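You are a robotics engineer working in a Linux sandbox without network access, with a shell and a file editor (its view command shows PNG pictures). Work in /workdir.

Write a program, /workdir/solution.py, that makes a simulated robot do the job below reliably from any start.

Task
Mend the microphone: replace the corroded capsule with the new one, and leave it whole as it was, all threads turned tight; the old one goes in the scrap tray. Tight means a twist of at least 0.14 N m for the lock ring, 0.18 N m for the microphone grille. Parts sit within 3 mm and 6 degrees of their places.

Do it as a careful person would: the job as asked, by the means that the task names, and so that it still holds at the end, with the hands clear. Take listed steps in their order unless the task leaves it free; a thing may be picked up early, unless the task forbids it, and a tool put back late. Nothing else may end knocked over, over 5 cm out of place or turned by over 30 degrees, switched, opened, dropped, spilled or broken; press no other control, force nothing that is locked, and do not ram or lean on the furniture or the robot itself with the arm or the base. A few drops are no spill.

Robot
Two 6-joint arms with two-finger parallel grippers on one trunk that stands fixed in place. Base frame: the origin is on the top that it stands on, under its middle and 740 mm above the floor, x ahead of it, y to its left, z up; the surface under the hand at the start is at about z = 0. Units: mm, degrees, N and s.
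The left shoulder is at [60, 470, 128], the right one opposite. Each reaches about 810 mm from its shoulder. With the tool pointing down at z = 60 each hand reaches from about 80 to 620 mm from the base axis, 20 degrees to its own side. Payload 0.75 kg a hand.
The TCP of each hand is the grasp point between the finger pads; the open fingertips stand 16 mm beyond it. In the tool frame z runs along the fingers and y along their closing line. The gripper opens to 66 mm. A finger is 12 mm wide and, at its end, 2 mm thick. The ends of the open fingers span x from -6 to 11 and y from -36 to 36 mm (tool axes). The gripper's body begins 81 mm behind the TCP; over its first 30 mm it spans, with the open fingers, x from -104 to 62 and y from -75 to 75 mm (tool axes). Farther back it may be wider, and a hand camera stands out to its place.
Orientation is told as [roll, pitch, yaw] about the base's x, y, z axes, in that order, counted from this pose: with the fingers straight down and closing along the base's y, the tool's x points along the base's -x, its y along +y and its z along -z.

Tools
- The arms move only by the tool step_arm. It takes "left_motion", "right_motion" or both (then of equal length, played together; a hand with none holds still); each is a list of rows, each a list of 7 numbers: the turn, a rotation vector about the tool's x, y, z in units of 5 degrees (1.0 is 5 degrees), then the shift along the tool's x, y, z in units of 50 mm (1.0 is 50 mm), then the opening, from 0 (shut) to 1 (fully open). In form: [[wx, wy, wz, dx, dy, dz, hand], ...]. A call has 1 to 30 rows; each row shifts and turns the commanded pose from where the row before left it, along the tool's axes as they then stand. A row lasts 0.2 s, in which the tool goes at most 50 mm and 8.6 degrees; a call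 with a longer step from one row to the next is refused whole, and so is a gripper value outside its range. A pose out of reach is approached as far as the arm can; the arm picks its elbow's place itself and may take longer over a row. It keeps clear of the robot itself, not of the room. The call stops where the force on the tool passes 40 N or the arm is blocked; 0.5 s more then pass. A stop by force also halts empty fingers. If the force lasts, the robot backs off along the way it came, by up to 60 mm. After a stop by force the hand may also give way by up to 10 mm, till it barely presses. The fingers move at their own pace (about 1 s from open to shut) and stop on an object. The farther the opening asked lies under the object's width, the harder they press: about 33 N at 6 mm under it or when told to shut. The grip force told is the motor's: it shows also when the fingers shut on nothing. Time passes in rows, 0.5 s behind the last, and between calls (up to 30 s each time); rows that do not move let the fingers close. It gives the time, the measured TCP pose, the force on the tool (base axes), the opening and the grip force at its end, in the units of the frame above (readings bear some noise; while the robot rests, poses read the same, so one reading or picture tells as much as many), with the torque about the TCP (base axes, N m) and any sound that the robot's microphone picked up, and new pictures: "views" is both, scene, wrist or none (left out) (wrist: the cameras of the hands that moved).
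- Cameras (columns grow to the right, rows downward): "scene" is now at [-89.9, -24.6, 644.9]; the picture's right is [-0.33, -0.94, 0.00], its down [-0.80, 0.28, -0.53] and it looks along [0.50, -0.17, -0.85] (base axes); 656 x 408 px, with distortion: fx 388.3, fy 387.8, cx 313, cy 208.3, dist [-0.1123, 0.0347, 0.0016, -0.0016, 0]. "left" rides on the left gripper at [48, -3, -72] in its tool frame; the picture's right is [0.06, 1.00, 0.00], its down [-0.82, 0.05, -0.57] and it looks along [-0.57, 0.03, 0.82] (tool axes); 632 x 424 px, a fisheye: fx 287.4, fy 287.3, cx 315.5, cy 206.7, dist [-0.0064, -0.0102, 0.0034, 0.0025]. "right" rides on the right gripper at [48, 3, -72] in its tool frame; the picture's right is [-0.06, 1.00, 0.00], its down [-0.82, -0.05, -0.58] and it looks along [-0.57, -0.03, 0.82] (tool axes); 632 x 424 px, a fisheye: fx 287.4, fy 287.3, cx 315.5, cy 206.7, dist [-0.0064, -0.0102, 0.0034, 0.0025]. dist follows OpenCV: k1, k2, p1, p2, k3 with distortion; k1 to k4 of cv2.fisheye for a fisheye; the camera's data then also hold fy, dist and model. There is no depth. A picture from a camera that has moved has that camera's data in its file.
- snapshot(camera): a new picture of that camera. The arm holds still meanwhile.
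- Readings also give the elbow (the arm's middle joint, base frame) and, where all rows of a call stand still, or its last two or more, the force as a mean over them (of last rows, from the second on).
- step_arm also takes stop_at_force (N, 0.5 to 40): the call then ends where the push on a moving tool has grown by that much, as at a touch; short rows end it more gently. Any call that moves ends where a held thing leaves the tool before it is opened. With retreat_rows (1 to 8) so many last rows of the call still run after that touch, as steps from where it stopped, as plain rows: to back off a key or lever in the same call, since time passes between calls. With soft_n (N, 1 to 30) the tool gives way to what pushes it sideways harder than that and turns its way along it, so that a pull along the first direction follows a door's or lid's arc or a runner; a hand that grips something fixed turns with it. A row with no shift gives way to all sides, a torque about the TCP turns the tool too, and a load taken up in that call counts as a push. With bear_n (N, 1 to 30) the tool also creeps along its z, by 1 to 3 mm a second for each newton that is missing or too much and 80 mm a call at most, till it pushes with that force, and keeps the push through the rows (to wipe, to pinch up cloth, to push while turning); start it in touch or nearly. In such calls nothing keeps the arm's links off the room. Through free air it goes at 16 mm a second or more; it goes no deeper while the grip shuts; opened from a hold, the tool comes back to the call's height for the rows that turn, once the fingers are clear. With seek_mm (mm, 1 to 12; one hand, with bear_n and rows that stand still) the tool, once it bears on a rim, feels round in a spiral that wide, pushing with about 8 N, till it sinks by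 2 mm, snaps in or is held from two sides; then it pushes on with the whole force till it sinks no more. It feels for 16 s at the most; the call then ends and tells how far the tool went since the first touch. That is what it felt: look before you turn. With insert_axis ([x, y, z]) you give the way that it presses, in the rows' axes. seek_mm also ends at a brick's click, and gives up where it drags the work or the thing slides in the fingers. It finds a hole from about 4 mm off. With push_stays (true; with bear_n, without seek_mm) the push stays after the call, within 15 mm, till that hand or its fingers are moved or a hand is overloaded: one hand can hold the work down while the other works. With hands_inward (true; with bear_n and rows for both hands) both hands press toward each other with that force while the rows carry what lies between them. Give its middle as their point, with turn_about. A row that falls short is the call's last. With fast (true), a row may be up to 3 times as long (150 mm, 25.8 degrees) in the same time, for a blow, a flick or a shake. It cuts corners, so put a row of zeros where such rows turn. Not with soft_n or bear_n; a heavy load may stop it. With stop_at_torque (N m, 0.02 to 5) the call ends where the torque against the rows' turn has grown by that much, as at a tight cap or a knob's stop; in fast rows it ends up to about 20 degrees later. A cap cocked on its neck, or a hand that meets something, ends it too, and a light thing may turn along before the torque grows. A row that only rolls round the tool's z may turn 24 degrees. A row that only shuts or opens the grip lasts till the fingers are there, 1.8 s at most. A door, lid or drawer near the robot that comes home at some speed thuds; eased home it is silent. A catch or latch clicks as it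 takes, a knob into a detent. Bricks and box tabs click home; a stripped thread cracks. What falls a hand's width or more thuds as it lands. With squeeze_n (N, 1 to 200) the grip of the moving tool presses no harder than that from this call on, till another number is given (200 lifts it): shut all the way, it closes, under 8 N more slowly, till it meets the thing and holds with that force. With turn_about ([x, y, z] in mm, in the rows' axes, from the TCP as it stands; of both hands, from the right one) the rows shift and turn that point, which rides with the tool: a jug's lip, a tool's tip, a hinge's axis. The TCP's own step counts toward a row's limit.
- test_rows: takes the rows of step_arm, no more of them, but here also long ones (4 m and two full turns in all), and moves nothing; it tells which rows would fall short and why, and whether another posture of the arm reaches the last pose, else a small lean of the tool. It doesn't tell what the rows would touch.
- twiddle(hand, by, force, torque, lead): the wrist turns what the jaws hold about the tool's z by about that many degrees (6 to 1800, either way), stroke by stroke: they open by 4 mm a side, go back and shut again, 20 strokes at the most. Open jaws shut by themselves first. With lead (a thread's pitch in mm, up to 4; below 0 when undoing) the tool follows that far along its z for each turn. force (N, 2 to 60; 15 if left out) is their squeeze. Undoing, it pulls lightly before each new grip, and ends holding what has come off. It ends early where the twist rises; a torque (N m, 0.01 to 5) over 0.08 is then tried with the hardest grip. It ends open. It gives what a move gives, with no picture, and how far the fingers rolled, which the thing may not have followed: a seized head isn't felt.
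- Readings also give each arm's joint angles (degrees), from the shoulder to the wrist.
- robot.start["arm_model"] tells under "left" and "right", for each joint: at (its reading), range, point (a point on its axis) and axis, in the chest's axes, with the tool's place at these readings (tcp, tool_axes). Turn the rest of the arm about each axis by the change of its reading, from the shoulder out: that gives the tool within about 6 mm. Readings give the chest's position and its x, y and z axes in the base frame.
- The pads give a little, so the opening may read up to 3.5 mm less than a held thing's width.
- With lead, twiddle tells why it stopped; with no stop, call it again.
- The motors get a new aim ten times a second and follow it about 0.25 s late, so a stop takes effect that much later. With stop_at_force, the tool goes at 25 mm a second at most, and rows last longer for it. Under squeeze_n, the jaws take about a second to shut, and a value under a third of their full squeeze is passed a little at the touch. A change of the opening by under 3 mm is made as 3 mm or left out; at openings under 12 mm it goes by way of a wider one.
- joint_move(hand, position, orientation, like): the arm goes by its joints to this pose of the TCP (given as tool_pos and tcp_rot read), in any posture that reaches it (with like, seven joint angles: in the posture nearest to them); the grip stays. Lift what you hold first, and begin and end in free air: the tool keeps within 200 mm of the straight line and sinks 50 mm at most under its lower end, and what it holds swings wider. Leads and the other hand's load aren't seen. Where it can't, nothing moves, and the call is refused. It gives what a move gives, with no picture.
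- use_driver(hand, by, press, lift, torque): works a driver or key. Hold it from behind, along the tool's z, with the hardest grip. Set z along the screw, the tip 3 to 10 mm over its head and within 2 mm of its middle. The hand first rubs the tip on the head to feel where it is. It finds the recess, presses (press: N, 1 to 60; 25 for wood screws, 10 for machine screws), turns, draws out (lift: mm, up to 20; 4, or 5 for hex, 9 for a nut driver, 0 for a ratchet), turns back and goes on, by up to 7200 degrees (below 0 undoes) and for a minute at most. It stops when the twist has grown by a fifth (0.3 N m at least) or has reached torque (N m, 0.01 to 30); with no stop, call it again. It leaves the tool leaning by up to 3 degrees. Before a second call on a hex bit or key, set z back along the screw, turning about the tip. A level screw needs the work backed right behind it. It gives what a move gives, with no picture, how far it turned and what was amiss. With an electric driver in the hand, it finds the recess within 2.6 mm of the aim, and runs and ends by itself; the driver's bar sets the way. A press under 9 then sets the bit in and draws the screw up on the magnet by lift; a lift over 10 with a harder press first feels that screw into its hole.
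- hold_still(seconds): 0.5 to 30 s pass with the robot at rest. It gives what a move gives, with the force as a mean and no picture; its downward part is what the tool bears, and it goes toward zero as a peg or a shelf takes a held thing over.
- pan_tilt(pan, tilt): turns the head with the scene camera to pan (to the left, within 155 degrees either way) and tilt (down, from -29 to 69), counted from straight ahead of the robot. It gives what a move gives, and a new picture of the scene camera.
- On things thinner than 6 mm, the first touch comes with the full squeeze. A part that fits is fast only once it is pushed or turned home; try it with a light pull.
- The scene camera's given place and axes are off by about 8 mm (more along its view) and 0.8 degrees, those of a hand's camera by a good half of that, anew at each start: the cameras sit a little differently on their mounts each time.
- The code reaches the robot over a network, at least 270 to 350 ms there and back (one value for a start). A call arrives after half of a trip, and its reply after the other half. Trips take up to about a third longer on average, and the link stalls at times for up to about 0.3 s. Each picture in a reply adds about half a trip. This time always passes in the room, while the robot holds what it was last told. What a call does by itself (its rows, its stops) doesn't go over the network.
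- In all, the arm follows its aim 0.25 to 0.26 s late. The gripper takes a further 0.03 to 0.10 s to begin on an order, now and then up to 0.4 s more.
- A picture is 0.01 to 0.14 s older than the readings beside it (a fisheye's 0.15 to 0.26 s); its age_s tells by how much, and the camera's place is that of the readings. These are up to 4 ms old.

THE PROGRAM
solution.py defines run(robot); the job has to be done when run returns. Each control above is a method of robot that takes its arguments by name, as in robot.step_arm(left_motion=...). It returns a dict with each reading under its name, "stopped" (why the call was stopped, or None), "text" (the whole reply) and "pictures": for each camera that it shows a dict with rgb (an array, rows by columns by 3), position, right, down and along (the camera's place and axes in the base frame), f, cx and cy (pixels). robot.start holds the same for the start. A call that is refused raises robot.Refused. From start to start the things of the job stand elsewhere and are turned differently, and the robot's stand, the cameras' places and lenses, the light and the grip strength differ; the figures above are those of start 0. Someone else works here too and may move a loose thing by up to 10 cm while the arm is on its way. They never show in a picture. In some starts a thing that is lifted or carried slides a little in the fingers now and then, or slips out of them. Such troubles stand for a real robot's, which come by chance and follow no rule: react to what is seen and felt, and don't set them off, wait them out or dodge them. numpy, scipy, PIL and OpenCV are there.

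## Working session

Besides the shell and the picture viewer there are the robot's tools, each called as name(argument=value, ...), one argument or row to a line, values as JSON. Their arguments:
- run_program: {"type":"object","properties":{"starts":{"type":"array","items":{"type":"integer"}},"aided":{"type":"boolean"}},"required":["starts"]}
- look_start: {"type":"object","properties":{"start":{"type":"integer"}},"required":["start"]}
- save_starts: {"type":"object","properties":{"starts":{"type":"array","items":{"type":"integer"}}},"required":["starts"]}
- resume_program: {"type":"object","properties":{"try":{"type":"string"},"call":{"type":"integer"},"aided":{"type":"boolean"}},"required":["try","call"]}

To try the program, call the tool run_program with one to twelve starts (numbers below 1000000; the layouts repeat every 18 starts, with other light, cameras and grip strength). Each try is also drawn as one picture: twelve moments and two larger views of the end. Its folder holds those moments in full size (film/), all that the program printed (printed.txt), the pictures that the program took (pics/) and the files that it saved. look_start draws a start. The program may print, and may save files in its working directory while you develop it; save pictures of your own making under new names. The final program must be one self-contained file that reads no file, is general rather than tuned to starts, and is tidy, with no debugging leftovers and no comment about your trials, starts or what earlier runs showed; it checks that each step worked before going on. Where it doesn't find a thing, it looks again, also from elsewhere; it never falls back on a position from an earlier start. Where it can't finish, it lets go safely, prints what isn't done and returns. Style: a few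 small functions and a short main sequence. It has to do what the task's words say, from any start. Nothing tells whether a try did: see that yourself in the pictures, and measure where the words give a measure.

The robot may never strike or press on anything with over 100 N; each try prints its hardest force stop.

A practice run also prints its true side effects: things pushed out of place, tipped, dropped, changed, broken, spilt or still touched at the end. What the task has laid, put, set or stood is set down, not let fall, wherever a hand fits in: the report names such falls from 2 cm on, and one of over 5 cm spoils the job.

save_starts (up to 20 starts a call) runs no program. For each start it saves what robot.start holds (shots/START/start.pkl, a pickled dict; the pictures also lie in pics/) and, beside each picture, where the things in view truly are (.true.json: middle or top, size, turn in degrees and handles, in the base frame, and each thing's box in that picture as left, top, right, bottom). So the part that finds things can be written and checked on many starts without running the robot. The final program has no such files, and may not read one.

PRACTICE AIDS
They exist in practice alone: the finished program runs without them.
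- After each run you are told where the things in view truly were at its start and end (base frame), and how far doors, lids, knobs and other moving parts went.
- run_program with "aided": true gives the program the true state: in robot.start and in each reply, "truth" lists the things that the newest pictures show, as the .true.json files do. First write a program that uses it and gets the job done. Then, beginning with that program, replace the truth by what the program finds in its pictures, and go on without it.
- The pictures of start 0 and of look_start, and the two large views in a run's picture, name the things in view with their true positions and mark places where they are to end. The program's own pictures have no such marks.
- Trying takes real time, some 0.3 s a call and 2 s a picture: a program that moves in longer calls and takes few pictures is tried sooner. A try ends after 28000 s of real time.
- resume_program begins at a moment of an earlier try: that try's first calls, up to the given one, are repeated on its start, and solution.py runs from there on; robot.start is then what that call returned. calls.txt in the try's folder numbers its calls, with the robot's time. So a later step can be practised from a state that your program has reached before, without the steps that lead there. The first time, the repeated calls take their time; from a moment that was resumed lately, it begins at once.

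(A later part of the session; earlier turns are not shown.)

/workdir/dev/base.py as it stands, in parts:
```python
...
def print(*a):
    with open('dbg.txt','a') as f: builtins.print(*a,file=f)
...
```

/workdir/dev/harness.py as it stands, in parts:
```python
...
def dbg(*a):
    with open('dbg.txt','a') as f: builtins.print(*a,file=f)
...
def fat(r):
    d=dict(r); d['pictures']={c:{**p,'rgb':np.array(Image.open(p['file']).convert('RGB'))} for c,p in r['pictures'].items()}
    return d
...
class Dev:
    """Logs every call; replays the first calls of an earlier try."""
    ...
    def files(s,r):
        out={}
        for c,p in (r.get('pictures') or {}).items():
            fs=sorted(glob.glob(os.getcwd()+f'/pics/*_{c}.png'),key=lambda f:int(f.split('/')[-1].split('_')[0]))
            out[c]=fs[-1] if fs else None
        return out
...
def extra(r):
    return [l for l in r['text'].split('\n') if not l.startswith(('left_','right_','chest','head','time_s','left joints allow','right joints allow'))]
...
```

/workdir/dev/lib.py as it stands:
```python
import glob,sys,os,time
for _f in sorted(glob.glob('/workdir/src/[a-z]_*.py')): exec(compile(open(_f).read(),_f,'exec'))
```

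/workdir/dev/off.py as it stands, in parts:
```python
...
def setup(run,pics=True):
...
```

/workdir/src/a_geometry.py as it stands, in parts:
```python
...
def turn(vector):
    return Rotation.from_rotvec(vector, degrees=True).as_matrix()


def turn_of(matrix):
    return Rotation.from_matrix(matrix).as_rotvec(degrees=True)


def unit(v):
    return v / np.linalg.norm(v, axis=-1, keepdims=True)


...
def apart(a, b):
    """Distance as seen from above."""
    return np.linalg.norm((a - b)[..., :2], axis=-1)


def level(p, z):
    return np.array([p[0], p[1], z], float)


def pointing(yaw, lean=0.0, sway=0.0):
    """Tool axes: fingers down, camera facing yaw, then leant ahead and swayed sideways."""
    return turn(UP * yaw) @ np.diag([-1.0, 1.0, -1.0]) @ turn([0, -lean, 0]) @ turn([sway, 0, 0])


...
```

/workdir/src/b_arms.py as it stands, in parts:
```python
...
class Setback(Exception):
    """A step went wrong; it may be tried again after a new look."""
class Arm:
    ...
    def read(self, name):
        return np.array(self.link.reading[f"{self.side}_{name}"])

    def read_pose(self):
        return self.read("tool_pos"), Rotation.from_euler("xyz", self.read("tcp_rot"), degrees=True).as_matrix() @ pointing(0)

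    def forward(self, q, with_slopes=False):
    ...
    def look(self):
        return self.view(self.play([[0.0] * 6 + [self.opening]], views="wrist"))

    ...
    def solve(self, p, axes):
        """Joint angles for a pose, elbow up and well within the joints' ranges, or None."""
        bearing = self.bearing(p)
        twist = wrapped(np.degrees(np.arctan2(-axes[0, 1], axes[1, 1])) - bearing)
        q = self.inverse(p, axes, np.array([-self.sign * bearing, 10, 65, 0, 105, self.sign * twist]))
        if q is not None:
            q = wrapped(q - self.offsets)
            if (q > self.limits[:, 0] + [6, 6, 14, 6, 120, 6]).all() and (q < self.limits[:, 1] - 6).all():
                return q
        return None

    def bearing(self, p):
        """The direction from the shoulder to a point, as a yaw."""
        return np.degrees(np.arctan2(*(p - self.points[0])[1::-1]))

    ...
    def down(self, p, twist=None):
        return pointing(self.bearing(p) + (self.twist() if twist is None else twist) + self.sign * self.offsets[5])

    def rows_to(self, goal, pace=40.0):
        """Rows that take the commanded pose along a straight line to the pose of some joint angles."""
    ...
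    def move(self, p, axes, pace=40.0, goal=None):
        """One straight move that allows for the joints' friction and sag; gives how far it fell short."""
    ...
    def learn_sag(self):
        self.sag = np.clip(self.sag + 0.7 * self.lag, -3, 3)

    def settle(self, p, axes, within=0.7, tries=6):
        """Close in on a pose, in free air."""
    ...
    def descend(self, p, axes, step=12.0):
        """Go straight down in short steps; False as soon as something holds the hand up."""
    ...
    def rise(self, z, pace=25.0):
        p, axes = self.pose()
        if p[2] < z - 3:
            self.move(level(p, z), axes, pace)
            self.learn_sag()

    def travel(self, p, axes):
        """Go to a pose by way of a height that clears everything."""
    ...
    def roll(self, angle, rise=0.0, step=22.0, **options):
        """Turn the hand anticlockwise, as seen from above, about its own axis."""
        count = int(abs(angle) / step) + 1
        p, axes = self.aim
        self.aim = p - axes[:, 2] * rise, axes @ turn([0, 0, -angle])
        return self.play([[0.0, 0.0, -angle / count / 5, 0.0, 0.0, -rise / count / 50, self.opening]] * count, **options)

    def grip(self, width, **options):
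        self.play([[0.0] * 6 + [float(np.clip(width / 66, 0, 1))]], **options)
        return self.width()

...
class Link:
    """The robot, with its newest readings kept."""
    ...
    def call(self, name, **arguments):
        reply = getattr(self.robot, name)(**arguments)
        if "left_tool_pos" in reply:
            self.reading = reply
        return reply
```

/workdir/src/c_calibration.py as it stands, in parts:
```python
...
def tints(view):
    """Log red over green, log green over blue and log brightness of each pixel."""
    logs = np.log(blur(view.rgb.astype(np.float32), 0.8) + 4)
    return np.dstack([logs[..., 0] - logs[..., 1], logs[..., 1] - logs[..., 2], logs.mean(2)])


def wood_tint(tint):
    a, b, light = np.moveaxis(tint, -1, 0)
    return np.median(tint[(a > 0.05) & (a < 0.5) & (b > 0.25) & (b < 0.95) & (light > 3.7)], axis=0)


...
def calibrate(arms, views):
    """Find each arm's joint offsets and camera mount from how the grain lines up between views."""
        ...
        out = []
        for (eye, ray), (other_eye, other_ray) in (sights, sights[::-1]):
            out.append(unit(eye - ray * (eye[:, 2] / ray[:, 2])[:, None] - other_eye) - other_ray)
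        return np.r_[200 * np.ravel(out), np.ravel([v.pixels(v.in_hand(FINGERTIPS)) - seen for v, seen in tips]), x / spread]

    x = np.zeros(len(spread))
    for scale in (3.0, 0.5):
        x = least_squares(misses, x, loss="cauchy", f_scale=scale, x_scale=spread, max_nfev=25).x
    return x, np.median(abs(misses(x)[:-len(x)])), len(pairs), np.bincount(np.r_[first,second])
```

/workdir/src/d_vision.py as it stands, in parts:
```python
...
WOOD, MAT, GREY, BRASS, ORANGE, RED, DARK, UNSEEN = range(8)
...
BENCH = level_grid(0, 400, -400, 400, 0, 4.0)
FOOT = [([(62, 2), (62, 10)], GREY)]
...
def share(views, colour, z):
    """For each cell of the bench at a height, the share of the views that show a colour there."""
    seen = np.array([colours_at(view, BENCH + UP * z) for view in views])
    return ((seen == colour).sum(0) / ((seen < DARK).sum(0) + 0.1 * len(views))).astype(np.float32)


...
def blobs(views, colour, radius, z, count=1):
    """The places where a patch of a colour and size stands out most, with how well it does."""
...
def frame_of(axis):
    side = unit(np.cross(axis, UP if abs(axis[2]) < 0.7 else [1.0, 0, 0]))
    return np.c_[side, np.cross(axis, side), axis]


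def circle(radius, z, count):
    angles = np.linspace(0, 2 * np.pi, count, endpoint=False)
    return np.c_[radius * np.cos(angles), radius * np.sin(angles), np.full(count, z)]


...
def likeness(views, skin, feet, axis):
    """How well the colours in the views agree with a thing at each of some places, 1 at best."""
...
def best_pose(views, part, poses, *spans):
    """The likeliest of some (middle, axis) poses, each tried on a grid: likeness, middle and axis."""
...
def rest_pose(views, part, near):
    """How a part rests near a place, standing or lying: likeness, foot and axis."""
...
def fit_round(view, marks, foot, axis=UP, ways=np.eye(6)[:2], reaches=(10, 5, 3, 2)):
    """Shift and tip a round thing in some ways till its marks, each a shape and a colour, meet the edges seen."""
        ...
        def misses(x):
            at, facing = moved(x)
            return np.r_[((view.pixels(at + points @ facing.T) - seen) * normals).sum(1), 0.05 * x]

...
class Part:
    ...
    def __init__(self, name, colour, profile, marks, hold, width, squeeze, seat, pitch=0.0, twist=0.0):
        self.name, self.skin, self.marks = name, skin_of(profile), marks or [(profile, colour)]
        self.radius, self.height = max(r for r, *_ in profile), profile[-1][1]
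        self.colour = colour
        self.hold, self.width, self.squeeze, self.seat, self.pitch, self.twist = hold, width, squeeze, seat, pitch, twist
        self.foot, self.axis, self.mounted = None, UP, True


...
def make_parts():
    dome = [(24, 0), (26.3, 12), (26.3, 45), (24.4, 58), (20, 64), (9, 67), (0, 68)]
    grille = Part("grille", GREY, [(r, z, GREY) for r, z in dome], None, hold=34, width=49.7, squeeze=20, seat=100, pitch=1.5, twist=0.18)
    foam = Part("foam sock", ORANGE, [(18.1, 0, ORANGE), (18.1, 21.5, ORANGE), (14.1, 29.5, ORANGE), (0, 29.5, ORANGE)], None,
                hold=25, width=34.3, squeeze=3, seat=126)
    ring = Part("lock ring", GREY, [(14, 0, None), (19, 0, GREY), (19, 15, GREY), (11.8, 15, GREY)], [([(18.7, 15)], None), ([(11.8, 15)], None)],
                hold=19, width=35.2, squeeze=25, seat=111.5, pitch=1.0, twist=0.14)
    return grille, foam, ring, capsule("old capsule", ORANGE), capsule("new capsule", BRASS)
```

View /workdir/pics/s.png

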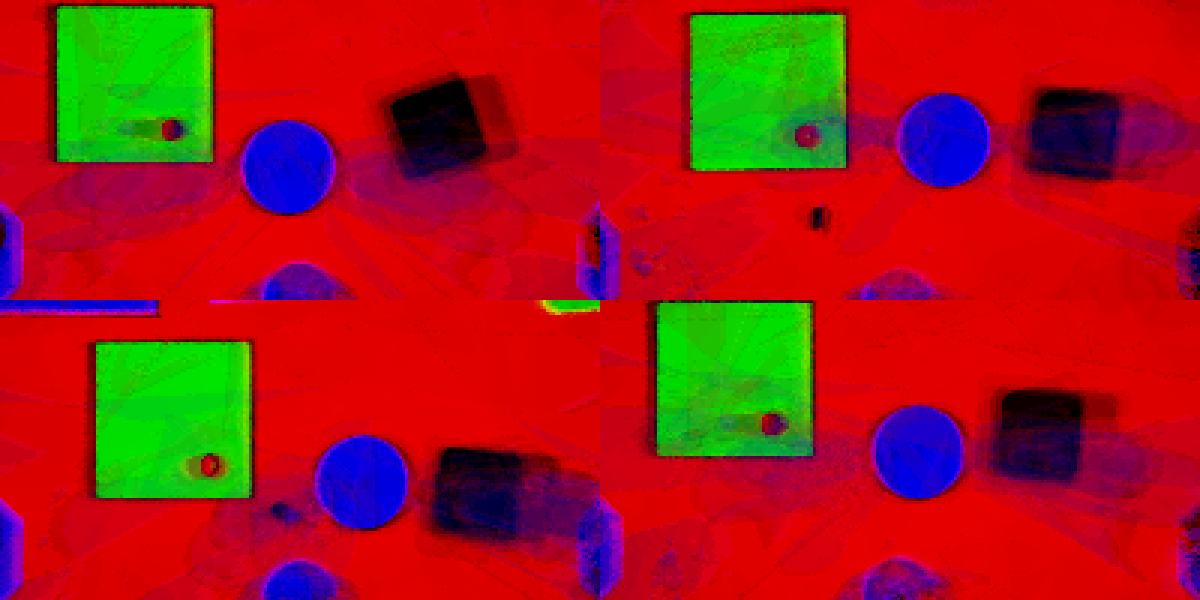

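```bash
cd /workdir/src && cat > e_bench.py <<'E'
# ---------------------------------------------------------------- what is where

SURVEY = [(200, 220, 280, -90, 0, 0), (250, 170, 230, -20, -15, 0), (280, 170, 240, -165, -10, 0),
          (300, 290, 140, -130, 0, 0), (130, 290, 130, -70, -10, 0), (170, 200, 250, -90, -35, 0),
          (200, 190, 230, -90, 0, 25), (220, 250, 220, -90, 20, -25), (220, 230, 260, -120, -15, -20)]
REST = (230, 330, 260, -70, 0, 0)
MAT_TOP, TRAY_FLOOR, SOCKET_TOP = 8.5, 4.0, 120.0


class Unfinished(Exception):
    """The job can't be brought to its end."""


class Bench:
    """The arms, and what they have seen of the things on the bench."""

    def __init__(self, robot):
        self.link = Link(robot)
        self.arms = [Arm(self.link, side) for side in ("left", "right")]
        self.parts = make_parts()
        self.mic = self.tray = None

    def play_both(self, rows, **options):
        count = max(map(len, rows))
        rows = [own + [[0.0] * 6 + [1.0]] * (count - len(own)) for own in rows]
        for first in range(0, count, 30):
            reply = self.link.call("step_arm", left_motion=rows[0][first:first + 30], right_motion=rows[1][first:first + 30], **options)
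            if reply["stopped"]:
                for arm in self.arms:
                    arm.aim = arm.read_pose()
                break
        return reply

    def pose_both(self, x, y, z, yaw, lean, sway):
        goals = [arm.solve(np.array([x, y * arm.sign, z], float), pointing(yaw * arm.sign, lean, sway * arm.sign)) for arm in self.arms]
        self.play_both([arm.rows_to(goal) for arm, goal in zip(self.arms, goals)])

    def survey(self, poses):
        """Pictures from both hands at some mirrored poses."""
        views = []
        for pose in poses:
            self.pose_both(*pose)
            reply = self.play_both([[[0.0] * 6 + [1.0]]] * 2, views="wrist")
            views += [arm.view(reply) for arm in self.arms]
        self.pose_both(*REST)
        return views

    def start(self):
        views = self.survey(SURVEY)
        dbg('calibration', calibrate(self.arms, views))  # dbg
        for arm in self.arms:
            arm.wood = np.median([wood_tint(tints(view)) for view in views if view.arm is arm], axis=0)
        wood, mat = (4 * cv2.distanceTransform((share(views, colour, z) > 0.5).astype(np.uint8), cv2.DIST_L2, 5)
                     for colour, z in ((WOOD, 0), (MAT, MAT_TOP)))
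        self.room, self.floor = np.maximum(wood, mat), np.where(mat > wood, MAT_TOP, 0.0)
        self.parts[-1].foot, self.parts[-1].mounted = blobs(views, BRASS, 12, 22)[0][0], False
        self.place_fixtures(views)

    def place_fixtures(self, views):
        (mic, mic_score), (tray, tray_score) = blobs(views, GREY, 62, 8)[0], blobs(views, RED, 58, 12)[0]
        dbg('fixtures', mic, mic_score, tray, tray_score)  # dbg
        if mic_score > 0.6:
            self.mic = mic
        if tray_score > 0.35:
            self.tray = tray

    def use(self, arm):
        """Send the other arm out of the way."""
        for other in self.arms:
            p = np.array([REST[0], REST[1] * other.sign, REST[2]], float)
            if other is not arm and np.linalg.norm(other.pose()[0] - p) > 30:
                other.travel(p, pointing(REST[3] * other.sign))

    def nearest_arms(self, p):
        return sorted(self.arms, key=lambda arm: apart(arm.points[0], p))

    def mic_top(self):
        return max([SOCKET_TOP] + [part.seat + part.height + 4 * part.pitch for part in self.parts if part.mounted])

    def obstacles(self, but):
        """Upright cylinders that a hand has to keep clear of: place, radius and top."""
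        loose = [(part.middle(), max(part.radius, part.height / 2), part.middle()[2] + part.height / 2 + 5)
                 for part in self.parts if part is not but and not part.mounted]
        return loose + [(np.zeros(3), 40, 900), (self.mic, 27, self.mic_top()), (self.mic, 55, 14), (self.tray, 65, 30)]

    def clearance(self, part, place, p, axes):
        """The gap between a hand that works on a part at some place and everything else."""
        points = p + hand_points(part.width + 18) @ axes.T
        return min(np.maximum(apart(points, at) - radius, points[:, 2] - top).min()
                   for at, radius, top in self.obstacles(part) if apart(at, place) > 15)

    def free_spot(self, arm, part, near):
        """A bare, roomy place within an arm's easy reach, as near to a point as may be."""
        cost = apart(BENCH, near) + 20 * np.clip(44 - self.room, 0, None) + np.clip(60 - self.room, 0, None)
        cost += 20 * np.clip(abs(apart(BENCH, arm.points[0]) - 370) - 120, 0, None) + 20 * np.clip(abs(BENCH[..., 0] - 205) - 115, 0, None)
        for at, radius, top in self.obstacles(part):
            cost += 10 * np.clip(radius + (120 if top > 100 else 65) - apart(BENCH, at), 0, None)
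        cell = np.unravel_index(cost.argmin(), cost.shape)
        return level(BENCH[cell], self.floor[cell])

    def sight_mic(self, view, reaches=(6, 3, 2)):
        quality, foot, _ = fit_round(view, FOOT, self.mic, reaches=reaches)
        dbg('   mic', foot[:2], 'moved', (foot - self.mic)[:2], round(quality, 2))  # dbg
        if quality < 0.3:
            raise Setback("the microphone isn't where it was")
        self.mic = foot

    def sight_part(self, view, part):
        """Measure a loose part from above."""
        poses = [(part.middle(), turn(UP * angle) @ part.axis) for angle in ((0,) if part.axis[2] else (0, -8, 8, -16, 16))]
        score, middle, axis = best_pose([view], part, poses, (14, 1.4), (14, 1.4), (0, 1))
        quality, foot = 1.0, middle - axis * part.height / 2
        dbg('   part', part.name, 'likeness', round(score, 2), foot, axis, 'moved', (foot - part.foot)[:2])  # dbg
        if axis[2] > 0:
            quality, foot, _ = fit_round(view, part.marks, foot, reaches=(5, 3, 2))
            dbg('      edges', round(quality, 2), foot)  # dbg
        if score < 0.15 or quality < 0.25:
            raise Setback(f"the {part.name} isn't where it was")
        part.foot, part.axis = foot, axis

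    def inspect(self, part, near):
        """Look at a place from three sides; True if the part rests there."""
        arm, views = self.nearest_arms(near)[0], []
        self.use(arm)
        for z in (125, SAFE):
            p = level(near, z)
            clear = [axes for axes in (arm.down(p, twist) for twist in range(-120, 121, 20))
                     if self.clearance(part, near, p, axes) > 15 and arm.solve(level(p, SAFE), axes) is not None]
            if len(clear) > 4:
                break
        for axes in clear[::max((len(clear) - 1) // 2, 1)][:3]:
            arm.travel(p, axes)
            views.append(arm.look())
        if not views:
            return False
        score, foot, axis = rest_pose(views, part, level(near, 0))
        dbg('   inspect', part.name, near, '->', round(score, 2), foot, axis)  # dbg
        if score > 0.15:
            part.foot, part.axis, part.mounted, part.known = foot, axis, False, True
        return score > 0.15

    def search(self, part):
        """Find a loose part, and the microphone and the tray, anew."""
        for poses in (SURVEY[:3], SURVEY):
            for arm in self.arms:
                arm.grip(66)
                arm.rise(SAFE)
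            views = self.survey(poses)
            self.place_fixtures(views)
            others = [at for at, *_ in self.obstacles(part)[:-1]]
            for near, score in blobs(views, part.colour, part.radius, part.height / 2, 8):
                dbg('   blob', near, score)  # dbg
                if score > 0.1 and apart(np.array(others), near).min() > 30 and self.inspect(part, near):
                    return
        raise Unfinished(f"the {part.name} can't be found")


E
cat > f_job.py <<'E'
# ---------------------------------------------------------------- taking and putting

def hand_points(opening):
    """Points on the outside of a hand, in its tool's axes."""
    fingers = [(x, side * (opening / 2 + 3 + 35 * t), 16 - 97 * t)
               for t in np.linspace(0, 1, 6) for x in (-6 - 10 * t, 11 + 10 * t) for side in (-1, 1)]
    body = [(x, y, z) for x in np.linspace(-104, 62, 8) for y in np.linspace(-75, 75, 7) for z in (-81, -120)
            if np.hypot(x, y) < 112]
    return np.vstack([fingers, body, [(70, 0, -65)], circle(45, -170, 8), circle(45, -220, 8)])


def slanted(part, slant):
    """A part's foot and axis in the tool's axes when its top leans toward the camera by an angle."""
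    axis = np.array([np.sin(np.radians(slant)), 0, -np.cos(np.radians(slant))])
    return [0, 0, 9] - axis * (part.hold - 9), axis


def hand_for(bench, arm, part, held, foot, axis, like=None):
    """The easiest hand pose that has a held part at a place, or None."""
    grasp = np.c_[[0, 1, 0], np.cross(held[1], [0, 1, 0]), held[1]]
    middle, options = foot + axis * part.height / 2, []
    for spin in range(0, 360, 10):
        axes = frame_of(axis) @ turn(UP * spin) @ grasp.T
        if axes[2, 2] < -0.55 and abs(axes[2, 1]) < 0.1:
            p = foot - axes @ held[0]
            gap = bench.clearance(part, middle, p, axes)
            away = np.linalg.norm(turn_of((arm.down(p, 0) if like is None else like).T @ axes))
            if gap > 3:
                options.append((away + 10 * max(0, 20 - gap) * (like is None), p, axes))
    for _, p, axes in sorted(options, key=lambda option: option[0]):
        if arm.solve(p, axes) is not None and arm.solve(level(p, SAFE), axes) is not None:
            return p, axes
    return None


def carries(bench, part, goal):
    """Carries that bring a part toward standing at a goal, best first: arm, slant, foot and axis."""
    arms = bench.nearest_arms(part.foot)
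    if part.axis[2] > 0.5:
        yield from ((arm, slant, goal, UP) for slant in (0, -15, -30, -45) for arm in arms)
    for arm in arms:
        spot = bench.free_spot(arm, part, goal if part.axis[2] > 0.5 else part.foot)
        if part.axis[2] > -0.5:
            yield from ((arm, slant, spot, UP) for slant in ((0, -15, -30) if part.axis[2] > 0.5 else (45, -45)))
        for turned in (0, 30, -30, 60, -60, 90, -90) if part.axis[2] < 0.5 else ():
            axis = turn(UP * (arm.bearing(spot) + turned)) @ [-1.0, 0, 0]
            foot = spot + UP * part.radius - axis * part.height / 2
            if hand_for(bench, arm, part, slanted(part, 45), foot, axis):
                yield from ((arm, slant, foot, axis) for slant in ((90, -90) if part.axis[2] > -0.5 else (135, -135)))


def plan_carry(bench, part, goal):
    for arm, slant, foot, axis in carries(bench, part, goal):
        held = slanted(part, slant)
        if hand_for(bench, arm, part, held, part.foot, part.axis) and hand_for(bench, arm, part, held, foot, axis):
            return arm, slant, foot, axis
    raise Unfinished(f"no hand can get at the {part.name}")


def close_on(arm, part):
    width = arm.grip(0, squeeze_n=part.squeeze)
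    show(arm, 'closed on ' + part.name)  # dbg
    if not -2.5 < width - part.width < 4:
        raise Setback(f"the fingers missed the {part.name}")
    return width


def check_held(arm, part):
    if arm.width() < part.width - 4:
        raise Setback(f"the {part.name} slipped out")


def pick(bench, arm, part, slant):
    """Take a part; gives its foot and axis in the tool's axes."""
    held = slanted(part, slant)
    p, axes = hand_for(bench, arm, part, held, part.foot, part.axis)
    arm.opening = min(1.0, (part.width + 20) / 66)
    arm.travel(p + UP * HOVER, axes)
    view = arm.look()
    if part.mounted:
        bench.sight_mic(view, (12, 6, 3, 2))
        part.foot = level(bench.mic, part.seat)
        probe(bench, view, part)  # dbg
    else:
        bench.sight_part(view, part)
    p, axes = hand_for(bench, arm, part, held, part.foot, part.axis, like=axes)
    floor = part.middle()[2] - (part.height / 2 if part.axis[2] else part.radius)
    p[2] += max(0, floor + 2.5 - (p + hand_points(part.width) @ axes.T)[:, 2].min())
    arm.settle(p + UP * min(HOVER, part.height + 22 - part.hold), axes, 1.5)
    if not arm.descend(p, axes):
        raise Setback(f"the hand met something on its way to the {part.name}")
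    if part.mounted and part.pitch:
        unscrew(bench, arm, part)
        return held
    arm.settle(p, axes, 0.8, 4)
    for _ in range(4):
        if close_on(arm, part) < part.width + 1.2 or not part.pitch or slant:
            break
        arm.grip(part.width + 12)
        arm.roll(-11 * np.sign(arm.twist()))
    else:
        close_on(arm, part)
    p, axes = arm.pose()
    held = axes.T @ (part.foot - p) * [1, 0, 1], unit(axes.T @ part.axis * [1, 0, 1])
    in_hand(arm.look(), part, held)  # dbg
    if part.mounted:
        arm.descend(level(p, p[2] + bench.mic_top() - part.height - part.seat + 25), axes)
    return held


def in_hand(view, part, held):
    """Measure how a part sits in the fingers now."""
    p, axes = view.tool
    ways = np.r_[np.c_[axes.T, np.zeros((3, 3))], [[0, 0, 0, *axes[:, 1]]]]
    quality, foot, axis = fit_round(view, part.marks, view.in_hand(held[0]), axes @ held[1], ways, (12, 6, 3, 2))
    foot, axis = axes.T @ (foot - p), axes.T @ axis
    dbg('   in hand', part.name, round(quality, 2), 'shift', foot - held[0], 'pitch', np.degrees(np.arcsin(np.cross(held[1], axis)[1])).round(1), truth_in_hand(view, part))  # dbg
    return held


def put(bench, arm, part, held, foot, axis):
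    """Set a held part down, on the microphone or elsewhere, and look at it."""
    on_mic = apart(foot, bench.mic) < 20
    part.mounted = part.known = False
    p, axes = hand_for(bench, arm, part, held, foot, axis)
    entry = bench.mic_top() + 5 - foot[2] if on_mic else 10
    arm.travel(p + UP * HOVER, axes)
    check_held(arm, part)
    view = arm.look()
    held = in_hand(view, part, held)
    if on_mic:
        bench.sight_mic(view, (12, 6, 3, 2))
        foot = level(bench.mic, foot[2])
    p, axes = hand_for(bench, arm, part, held, foot, axis, like=axes)
    arm.settle(p + UP * entry, axes, 0.5 if on_mic else 2.0)
    show(arm, 'entry')  # dbg
    check_held(arm, part)
    went = arm.descend(p + UP * 2, axes, 8.0)
    show(arm, f'down {went}')  # dbg
    if went:
        arm.move(p - UP, axes, 4.0)
    elif on_mic:
        arm.look()  # dbg
        raise Unfinished(f"the {part.name} doesn't go on")
    show(arm, 'put')  # dbg
    arm.grip(part.width + 20)
    part.foot, part.axis, part.mounted, part.known = foot, axis, on_mic, True
    if on_mic and part.pitch:
        screw(bench, arm, part)
    arm.rise(p[2] + HOVER)
    view = arm.look()
    if on_mic:
        bench.sight_mic(view)
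        probe(bench, view, part)  # dbg
    else:
        bench.sight_part(view, part)


# ---------------------------------------------------------------- threads

def regrip(bench, arm, part, z, twist):
    arm.grip(part.width + 17)
    arm.roll(twist - arm.twist())
    bench.sight_mic(arm.look())
    arm.settle(level(bench.mic, z + part.hold), arm.down(bench.mic), 0.6, 5)
    close_on(arm, part)


def unscrew(bench, arm, part):
    """Undo a part stroke by stroke till it lifts off and the microphone stays standing."""
    lead = part.pitch * 330 / 360
    for stroke in range(8):
        regrip(bench, arm, part, part.seat + min(stroke, 3.3) * lead, -165)
        arm.roll(330, lead, step=15)
        show(arm, 'unscrewed')  # dbg
        if stroke >= 3:
            p, axes = level(bench.mic, arm.pose()[0][2]), arm.down(bench.mic)
            arm.move(p + UP * 14, axes, 4.0)
            raised = fit_round(arm.look(), FOOT, bench.mic, ways=np.eye(6)[:3])[1][2]
            show(arm, f'pulled, foot at {raised:.1f}')  # dbg
            if raised < 3:
                arm.learn_sag()
                arm.descend(p + UP * 45, axes)
                return
            arm.move(p, axes, 4.0)
    raise Unfinished(f"the {part.name} doesn't come off")


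def tighten(arm, part, idle):
    """Turn on in small steps after a stop; True if the twist shows the thread to be tight."""
    for _ in range(5):
        if arm.twist() > -168:
            arm.roll(-3)
        twist = arm.read("ft_torque")[2] - idle
        show(arm, f'tighten {twist:.2f}')  # dbg
        if twist > part.twist + 0.2:
            break
    return twist > part.twist + 0.08


def screw(bench, arm, part):
    lead, idle = part.pitch * 320 / 360, []
    for stroke in range(7):
        regrip(bench, arm, part, part.seat + max(3.3 - stroke, 0) * lead, 160)
        stopped = arm.roll(-320, -lead - 1, step=11, stop_at_torque=0.2)["stopped"]
        show(arm, 'screwed')  # dbg
        if not stopped:
            idle.append(arm.read("ft_torque")[2])
        elif tighten(arm, part, min(idle, default=0.1)):
            arm.grip(part.width + 17)
            return
    raise Unfinished(f"the {part.name} doesn't get tight")


# ---------------------------------------------------------------- the job

def bring(bench, part, goal):
    """Bring a part to stand at the place that goal() gives, looking anew after each setback."""
    for _ in range(10):
        try:
            if part.mounted:
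                part.foot = level(bench.mic, part.seat)
            elif not part.known and not bench.inspect(part, part.foot):
                bench.search(part)
            target = goal()
            arm, slant, foot, axis = plan_carry(bench, part, target)
            dbg('CARRY', part.name, arm.side, slant, part.foot, part.axis, '->', foot, axis)  # dbg
            bench.use(arm)
            put(bench, arm, part, pick(bench, arm, part, slant), foot, axis)
            if foot is target:
                return
        except Setback as setback:
            dbg('SETBACK', setback)  # dbg
            show(arm, 'setback')  # dbg
            arm.look()  # dbg
            bench.search(part)
    raise Unfinished(f"the {part.name} can't be brought to its place")


def run(robot):
    bench = Bench(robot)
    grille, foam, ring, old, new = bench.parts
    try:
        bench.start()
        for part in (grille, foam, ring):
            bring(bench, part, lambda: bench.free_spot(bench.nearest_arms(bench.mic)[0], part, bench.mic))
        bring(bench, old, lambda: level(bench.tray, TRAY_FLOOR))
        for part in (new, ring, foam, grille):
            bring(bench, part, lambda: level(bench.mic, part.seat + 3.2 * part.pitch))
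    except Unfinished as reason:
        print("Not done:", reason)
    bench.use(None)
E
python3 - <<'E'
s=open('d_vision.py').read()
s=s.replace("        self.foot, self.axis, self.mounted = None, UP, True\n","""        self.foot, self.axis, self.mounted, self.known = None, UP, True, False

    def middle(self):
        return self.foot + self.axis * self.height / 2
""")
open('d_vision.py','w').write(s)
s=open('c_calibration.py').read()
s=s.replace("    return x, np.median(abs(misses(x)[:-len(x)])), len(pairs), np.bincount(np.r_[first,second])","    return np.median(abs(misses(x)[:-len(x)])), len(pairs)")
open('c_calibration.py','w').write(s)
E
cat > /workdir/dev/hooks.py <<'E'
from harness import *
import harness
TRUE={'grille':'grille','foam sock':'foam','lock ring':'ring','old capsule':'corroded','new capsule':'new caps'}
def brief(dev):
    out=[]
    for t in dev.truth or []:
        for k,n in (('desk','M'),('grille','G'),('foam','F'),('ring','R'),('corr','O'),('new cap','N')):
            if k in t['name'] and 'centre' in t: out.append(f"{n}{[round(x) for x in t['centre']]}{t.get('yaw'):.0f}"+(f"/{t['tilt']}" if t.get('tilt') else ''))
    return ' '.join(out).replace(', ',',')
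def show(arm,tag=''):
    r=arm.link.reading; p,R=arm.pose(); e=extra(r)
    dbg(f"[{arm.link.robot.n}] {tag} t={r['time_s']:.0f} {arm.side[0]} p={p.round(1)} tw={arm.twist():.0f} F={arm.read('wrist_force')} Tz={arm.read('ft_torque')[2]} w={arm.read('width')} g={arm.read('grip_force')}",(r['stopped'] or '')[:60],[x[:70] for x in e if 'commanded pose is now' not in x] or '')
def truth_in_hand(view,part):
    return ''
def probe(bench,view,part):
    pass
E
cat > /workdir/dev/live.py <<'E'
import glob,sys,os,time,traceback
sys.path.insert(0,'/workdir/dev')
from hooks import *
for _f in sorted(glob.glob('/workdir/src/[a-z]_*.py')): exec(compile(open(_f).read(),_f,'exec'))
_look=Arm.look
def _look2(self):
    v=_look(self); d=self.link.robot; v.truth=d.truth
    if d.truth: dbg(f'      [{d.n}] {os.path.basename(read_last(d))[:-4]}',brief(d))
    return v
def read_last(d): return d.files({'pictures':{c:0 for c in d.last['pictures']}}).popitem()[1] or ''
Arm.look=_look2
def truth_in_hand(view,part):
    t=[t for t in view.truth or [] if TRUE[part.name] in t['name'] and 'centre' in t]
    return ('true-tcp',np.array(t[0]['centre'])-view.tool[0],t[0].get('tilt')) if t else ''
def probe(bench,view,part):
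    foot=level(bench.mic,part.seat); feet=foot+UP*np.arange(-6,25,1.0)[:,None]; s=likeness([view],part.skin,feet,UP)
    q,f,_=fit_round(view,part.marks,foot,ways=np.eye(6)[2:3],reaches=(6,3,2)); q3,f3,_=fit_round(view,part.marks,foot,ways=np.eye(6)[:3],reaches=(6,3,2))
    dbg('   probe',part.name,'likeness',s[6].round(2),'best',s.max().round(2),'at',s.argmax()-6,'| z fit',round(q,2),(f-foot)[2].round(1),'| xyz',round(q3,2),f3-foot)
_run=run
def run(robot,replay=None,upto=0):
    t=time.time(); dev=Dev(robot,replay,upto)
    try: _run(dev)
    except Exception: dbg(traceback.format_exc()); print(traceback.format_exc()[-600:])
    dbg('END calls',dev.n,'sim',dev.last['time_s'],'cpu',round(time.process_time()))
E
cat > /workdir/solution.py <<'E'
import sys; sys.path.insert(0,'/workdir/dev')
from live import run
E
cat > /workdir/dev/fake.py <<'E'
# planning check without a robot
from off import *
import builtins
import lib
lib.dbg=lambda *a:None
for run in sys.argv[1:]:
    log,arms,views=setup(run,())
    class Rb: start=fat(log[0][2])
    b=Bench(Rb); b.arms=arms
    for pose in SURVEY+[REST]:
        x,y,z,yaw,lean,sway=pose
        q=[a.solve(np.array([x,y*a.sign,z],float),pointing(yaw*a.sign,lean,sway*a.sign)) for a in arms]
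        if any(k is None for k in q): print('unreachable',pose,q)
    b.survey=lambda poses:views[:18]; lib.calibrate=lambda *a:0
    b.start(); grille,foam,ring,old,new=b.parts
    s,new.foot,new.axis=rest_pose(sorted(views[:18],key=lambda v:np.linalg.norm(v.place-new.foot))[:6],new,new.foot)
    print(run,b.mic,b.tray)
    def go(part,goal):
        for _ in range(4):
            t=time.time()
            if part.mounted: part.foot=level(b.mic,part.seat)
            g=goal(); arm,sl,f,a=plan_carry(b,part,g); h=slanted(part,sl)
            qs=[arm.solve(*hand_for(b,arm,part,h,*x)).round() for x in ((part.foot,part.axis),(f,a))]
            print('  ',part.name,arm.side,sl,f,a,*qs,round(time.time()-t,1)); part.foot,part.axis,part.mounted=f,a,apart(f,b.mic)<20
            if f is g: break
    for p in (grille,foam,ring): go(p,lambda:b.free_spot(b.nearest_arms(b.mic)[0],p,b.mic))
    go(old,lambda:level(b.tray,4)); go(new,lambda:level(b.mic,109))
E
cd /workdir/dev; python3 fake.py 005_start2 005_start4 005_start9
```

```text
unreachable (170, 200, 250, -90, -35, 0) [None, None]
005_start2 [176.  16.   0.] [ 228. -184.    0.]
   grille left 0 [120. 152.   0.] [0. 0. 1.] [76. 23. 76. -2. 81. -2.] [ 80.   6. 123.  -2.  51.  -9.] 0.1
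   foam sock left 0 [320.  56.   0.] [0. 0. 1.] [76. 23. 74. -2. 84. -2.] [58. 33. 81. -2. 66. -0.] 0.1
   lock ring left 0 [308.  176.    8.5] [0. 0. 1.] [76. 23. 77. -2. 80. -2.] [ 50.  16. 109.  -2.  55.  12.] 0.1
   old capsule right 0 [ 228. -184.    4.] [0. 0. 1.] [76. 30. 63.  1. 87. -1.] [ 59.   7. 120.   1.  53.   2.] 0.4
   new capsule left 0 [176.  16. 109.] [0. 0. 1.] [ 62.   8. 117.  -2.  55.   3.] [76. 23. 74. -2. 83. -2.] 0.1
unreachable (170, 200, 250, -90, -35, 0) [None, None]
005_start4 [212. -60.   0.] [ 224. -228.    0.]
   grille right 0 [ 108. -164.    0.] [0. 0. 1.] [69. 17. 86.  1. 77. -1.] [ 80.   3. 126.   1.  50.  10.] 0.1
   foam sock right 0 [ 320. -140.    0.] [0. 0. 1.] [69. 16. 83.  1. 80. -1.] [ 51.  22. 101.   1.  57.   1.] 0.1
   lock ring right 0 [ 320. -316.    0.] [0. 0. 1.] [69. 17. 86.  1. 76. -1.] [ 30.   4. 129.   1.  46.  -0.] 0.1
   old capsule right 0 [ 224. -228.    4.] [0. 0. 1.] [69. 16. 84.  1. 79. -1.] [ 55.  -0. 129.   1.  50.  -5.] 0.1
   new capsule left 90 [136.13 146.36  13.  ] [-0.66  0.75  0.  ] [ 82.  14. 114.   4.  49.  82.] [ 79.   5. 126.   4.  46.  30.] 0.0
   new capsule left 45 [128. 160.   0.] [0. 0. 1.] [101.   0. 152. -92.  32. 140.] [65. 31. 96. 22. 92. 20.] 0.1
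   new capsule left -15 [212. -60. 109.] [0. 0. 1.] [ 76.  -4. 135.   5.  30.  -5.] [74. 29. 65.  2. 68.  4.] 0.8
unreachable (170, 200, 250, -90, -35, 0) [None, None]
005_start9 [156. -84.   0.] [ 148. -232.    0.]
   grille right 0 [ 292. -140.    0.] [0. 0. 1.] [75.  9. 96.  4. 75.  2.] [ 54.  18. 104.   4.  58.   1.] 0.1
   foam sock right 0 [296. -40.   0.] [0. 0. 1.] [75.  9. 94.  4. 78.  2.] [60. 33. 80.  4. 67. 17.] 0.1
   lock ring right 0 [ 280. -240.    0.] [0. 0. 1.] [75. 10. 97.  4. 75.  2.] [ 45.   7. 125.   4.  49.   2.] 0.1
   old capsule right 0 [ 148. -232.    4.] [0. 0. 1.] [75.  9. 95.  4. 77.  2.] [ 68.  -7. 137.   4.  51.  15.] 0.1
   new capsule right 0 [156. -84. 109.] [0. 0. 1.] [82. 35. 76.  4. 70. 59.] [75.  9. 95.  4. 77.  2.] 0.4
```

```bash
cd /workdir/dev; cat > u3.py <<'E'
from off import *
log,arms,views=setup('005_start2',()); a=arms[0]; a.offsets=np.zeros(6)
print(a.points,a.hinges,a.at,a.limits,a.home[0],sep='\n')
for j3 in range(2,70,6):
    q=np.array([0,30,j3,0,150-j3,0.]); p,R=a.forward(q); w=p-R[:,2]*np.linalg.norm(a.points[4]-a.home[0]); print(j3,np.linalg.norm(w-a.points[1]).round(),end=' | ')
print(); print(views[10].joints)
E
python3 u3.py
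```

```text
[[ 60.1 470.   80. ]
 [ 60.1 470.  128. ]
 [129.4 348.3 399.9]
 [225.  180.4 451.8]
 [272.8  96.5 477.7]
 [272.   98.  373. ]]
[[ 0.    0.   -1.  ]
 [ 0.87  0.49  0.  ]
 [ 0.87  0.49  0.  ]
 [-0.48  0.84 -0.26]
 [ 0.87  0.49  0.  ]
 [ 0.01 -0.01  1.  ]]
[ 60.34  16.03  58.94  -0.04 105.94  60.05]
[[-175.  175.]
 [-104.   70.]
 [   2.  178.]
 [-175.  175.]
 [-105.  126.]
 [-175.  175.]]
[271.4  99.3 278. ]
2 604.0 | 8 606.0 | 14 606.0 | 20 604.0 | 26 601.0 | 32 596.0 | 38 589.0 | 44 581.0 | 50 571.0 | 56 560.0 | 62 547.0 | 68 533.0 | 
[ 73.68   6.89  83.9  -10.66 122.36 -18.58]
```

```bash
cd /workdir/src; sed -i 's/\[6, 6, 14, 6, 120, 6\]).all() and (q < self.limits\[:, 1\] - 6)/[6, 6, 28, 6, 120, 3]).all() and (q < self.limits[:, 1] - 3)/' b_arms.py; sed -i 's/abs(BENCH\[..., 0\] - 205) - 115/abs(BENCH[..., 0] - 195) - 105/' e_bench.py; cd ../dev; python3 fake.py 005_start4 | cut -c1-150
```

```text
005_start4 [212. -60.   0.] [ 224. -228.    0.]
   grille right 0 [ 108. -164.    0.] [0. 0. 1.] [69. 17. 86.  1. 77. -1.] [ 80.   3. 126.   1.  50.  10.] 0.1
   foam sock right 0 [ 300. -336.    0.] [0. 0. 1.] [69. 16. 83.  1. 80. -1.] [ 28.  -1. 134.   1.  46.  -2.] 0.1
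   lock ring right 0 [ 300. -400.    0.] [0. 0. 1.] [69. 17. 86.  1. 76. -1.] [ 15.  -4. 139.   1.  44. -35.] 0.1
   old capsule right 0 [ 224. -228.    4.] [0. 0. 1.] [69. 16. 84.  1. 79. -1.] [ 55.  -0. 129.   1.  50.  -5.] 0.1
   new capsule left 90 [136.13 146.36  13.  ] [-0.66  0.75  0.  ] [ 82.  14. 114.   4.  49.  82.] [ 79.   5. 126.   4.  46.  30.] 0.0
   new capsule left 45 [128. 160.   0.] [0. 0. 1.] [101.   0. 152. -92.  32. 140.] [68. 32. 93. 17. 95. 15.] 0.1
   new capsule left -15 [212. -60. 109.] [0. 0. 1.] [ 76.  -4. 135.   5.  30.  -5.] [74. 29. 65.  2. 68.  4.] 0.8
```

run_program(
  starts=[0,4],
  aided=true,
)

```text
start 0: the program ran to its end; ended at 609 s after 326 calls; force stops 0; side effects: none; picture: runs/021_start0/film.png
truly, at the start (base frame, mm): desk microphone middle [275.0, -6.0, 60.0], turned -74.0 degrees; new capsule middle [91.0, 113.0, 18.0], turned -179.0 degrees; microphone grille middle [275.0, -6.0, 134.0], turned -74.0 degrees; scrap tray top [227.0, -196.0, 4.0], turned -104.0 degrees; scrap tray middle [227.0, -196.0, 15.0], turned -104.0 degrees; microphone leaflet middle [497.0, -13.0, 133.0], turned -95.0 degrees; microphone board middle [235.0, 220.0, 11.0], turned -90.0 degrees; blue plug middle [399.0, 296.0, 15.0], turned 49.0 degrees; blue plug middle [437.0, 296.0, 15.0], turned 42.0 degrees; teal t-shirt middle [472.0, -352.0, 44.0], its own corners (two of the hem, then the upper outer ends) [[378.0, -360.0, 4.0], [482.0, -334.0, 2.0], [391.0, -481.0, 12.0], [403.0, -293.0, 1.0]], the middle of its top edge [582.0, -384.0, 4.0], 12% lying open; red plug middle [471.0, 296.0, 15.0], turned 42.0 degrees; red plug middle [509.0, 296.0, 15.0], turned 76.0 degrees; orange plug middle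 [543.0, 296.0, 15.0], turned 54.0 degrees; blue patch lead middle [418.0, 393.0, 11.0]; short lead board middle [490.0, 360.0, 5.0], turned -90.0 degrees; orange plug middle [581.0, 296.0, 15.0], turned 153.0 degrees
truly, at the end (base frame, mm): desk microphone middle [274.0, -22.0, 60.0], turned -75.0 degrees; new capsule middle [274.0, -22.0, 127.0], turned 152.0 degrees; foam sock middle [88.0, -110.0, 15.0], turned -37.0 degrees; lock ring middle [274.0, -22.0, 119.0], turned -90.0 degrees; microphone grille middle [151.0, -84.0, 34.0], turned 13.0 degrees; corroded capsule middle [227.0, -194.0, 22.0], turned -56.0 degrees; scrap tray top [227.0, -196.0, 4.0], turned -104.0 degrees; microphone board middle [235.0, 220.0, 11.0], turned -90.0 degrees; scrap tray middle [227.0, -196.0, 15.0], turned -104.0 degrees; blue plug middle [399.0, 296.0, 15.0], turned 49.0 degrees; blue patch lead middle [418.0, 393.0, 11.0]; blue plug middle [437.0, 296.0, 15.0], turned 42.0 degrees; teal t-shirt middle [472.0, -352.0, 44.0], its own corners (two of the hem, then the upper outer ends) [[378.0, -360.0, 4.0], [482.0, -334.0, 2.0], [391.0, -481.0, 12.0], [403.0, -293.0, 1.0]], the middle of its top edge [582.0, -384.0, 4.0], 12% lying open; red plug middle [471.0, 296.0, 15.0], turned 42.0 degrees; red patch lead middle [490.0, 392.0, 11.0]; short lead board middle [490.0, 360.0, 5.0], turned -90.0 degrees
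Not done: no hand can get at the foam sock

start 4: the program ran to its end; ended at 247 s after 114 calls; force stops 0; side effects: none; picture: runs/021_start4/film.png
truly, at the start (base frame, mm): desk microphone middle [218.0, -63.0, 60.0], turned -99.0 degrees; new capsule middle [123.0, 104.0, 12.0], turned -102.0 degrees; microphone grille middle [218.0, -63.0, 134.0], turned -99.0 degrees; scrap tray top [223.0, -235.0, 4.0], turned -98.0 degrees; scrap tray middle [223.0, -235.0, 15.0], turned -98.0 degrees; blue patch lead middle [468.0, 343.0, 11.0]; red patch lead middle [540.0, 342.0, 11.0]; short lead board middle [540.0, 310.0, 5.0], turned -90.0 degrees; blue plug middle [449.0, 246.0, 15.0], turned 49.0 degrees; microphone leaflet middle [556.0, -69.0, 133.0], turned -80.0 degrees; blue plug middle [487.0, 246.0, 15.0], turned 42.0 degrees; orange patch lead middle [612.0, 343.0, 11.0]; red plug middle [521.0, 246.0, 15.0], turned 42.0 degrees; red plug middle [559.0, 246.0, 15.0], turned 76.0 degrees; teal t-shirt middle [522.0, -402.0, 44.0], its own corners (two of the hem, then the upper outer ends) [[428.0, -410.0, 4.0], [532.0, -384.0, 2.0], [441.0, -531.0, 12.0], [453.0, -343.0, 1.0]], the middle of its top edge [632.0, -434.0, 4.0], 12% lying open; orange plug middle [593.0, 246.0, 15.0], turned 54.0 degrees
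truly, at the end (base frame, mm): desk microphone middle [218.0, -63.0, 60.0], turned -99.0 degrees; new capsule middle [123.0, 104.0, 12.0], turned -102.0 degrees; microphone grille middle [218.0, -63.0, 134.0], turned -99.0 degrees; scrap tray top [223.0, -235.0, 4.0], turned -98.0 degrees; scrap tray middle [223.0, -235.0, 15.0], turned -98.0 degrees; blue patch lead middle [468.0, 343.0, 11.0]; blue plug middle [449.0, 246.0, 15.0], turned 49.0 degrees; microphone board middle [285.0, 170.0, 11.0], turned -90.0 degrees; blue plug middle [487.0, 246.0, 15.0], turned 42.0 degrees; red patch lead middle [540.0, 342.0, 11.0]; red plug middle [521.0, 246.0, 15.0], turned 42.0 degrees; short lead board middle [540.0, 310.0, 5.0], turned -90.0 degrees; teal t-shirt middle [522.0, -402.0, 44.0], its own corners (two of the hem, then the upper outer ends) [[428.0, -410.0, 4.0], [532.0, -384.0, 2.0], [441.0, -531.0, 12.0], [453.0, -343.0, 1.0]], the middle of its top edge [632.0, -434.0, 4.0], 12% lying open; red plug middle [559.0, 246.0, 15.0], turned 76.0 degrees; orange patch lead middle [612.0, 343.0, 11.0]; orange plug middle [593.0, 246.0, 15.0], turned 54.0 degrees
Not done: no hand can get at the grille
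```

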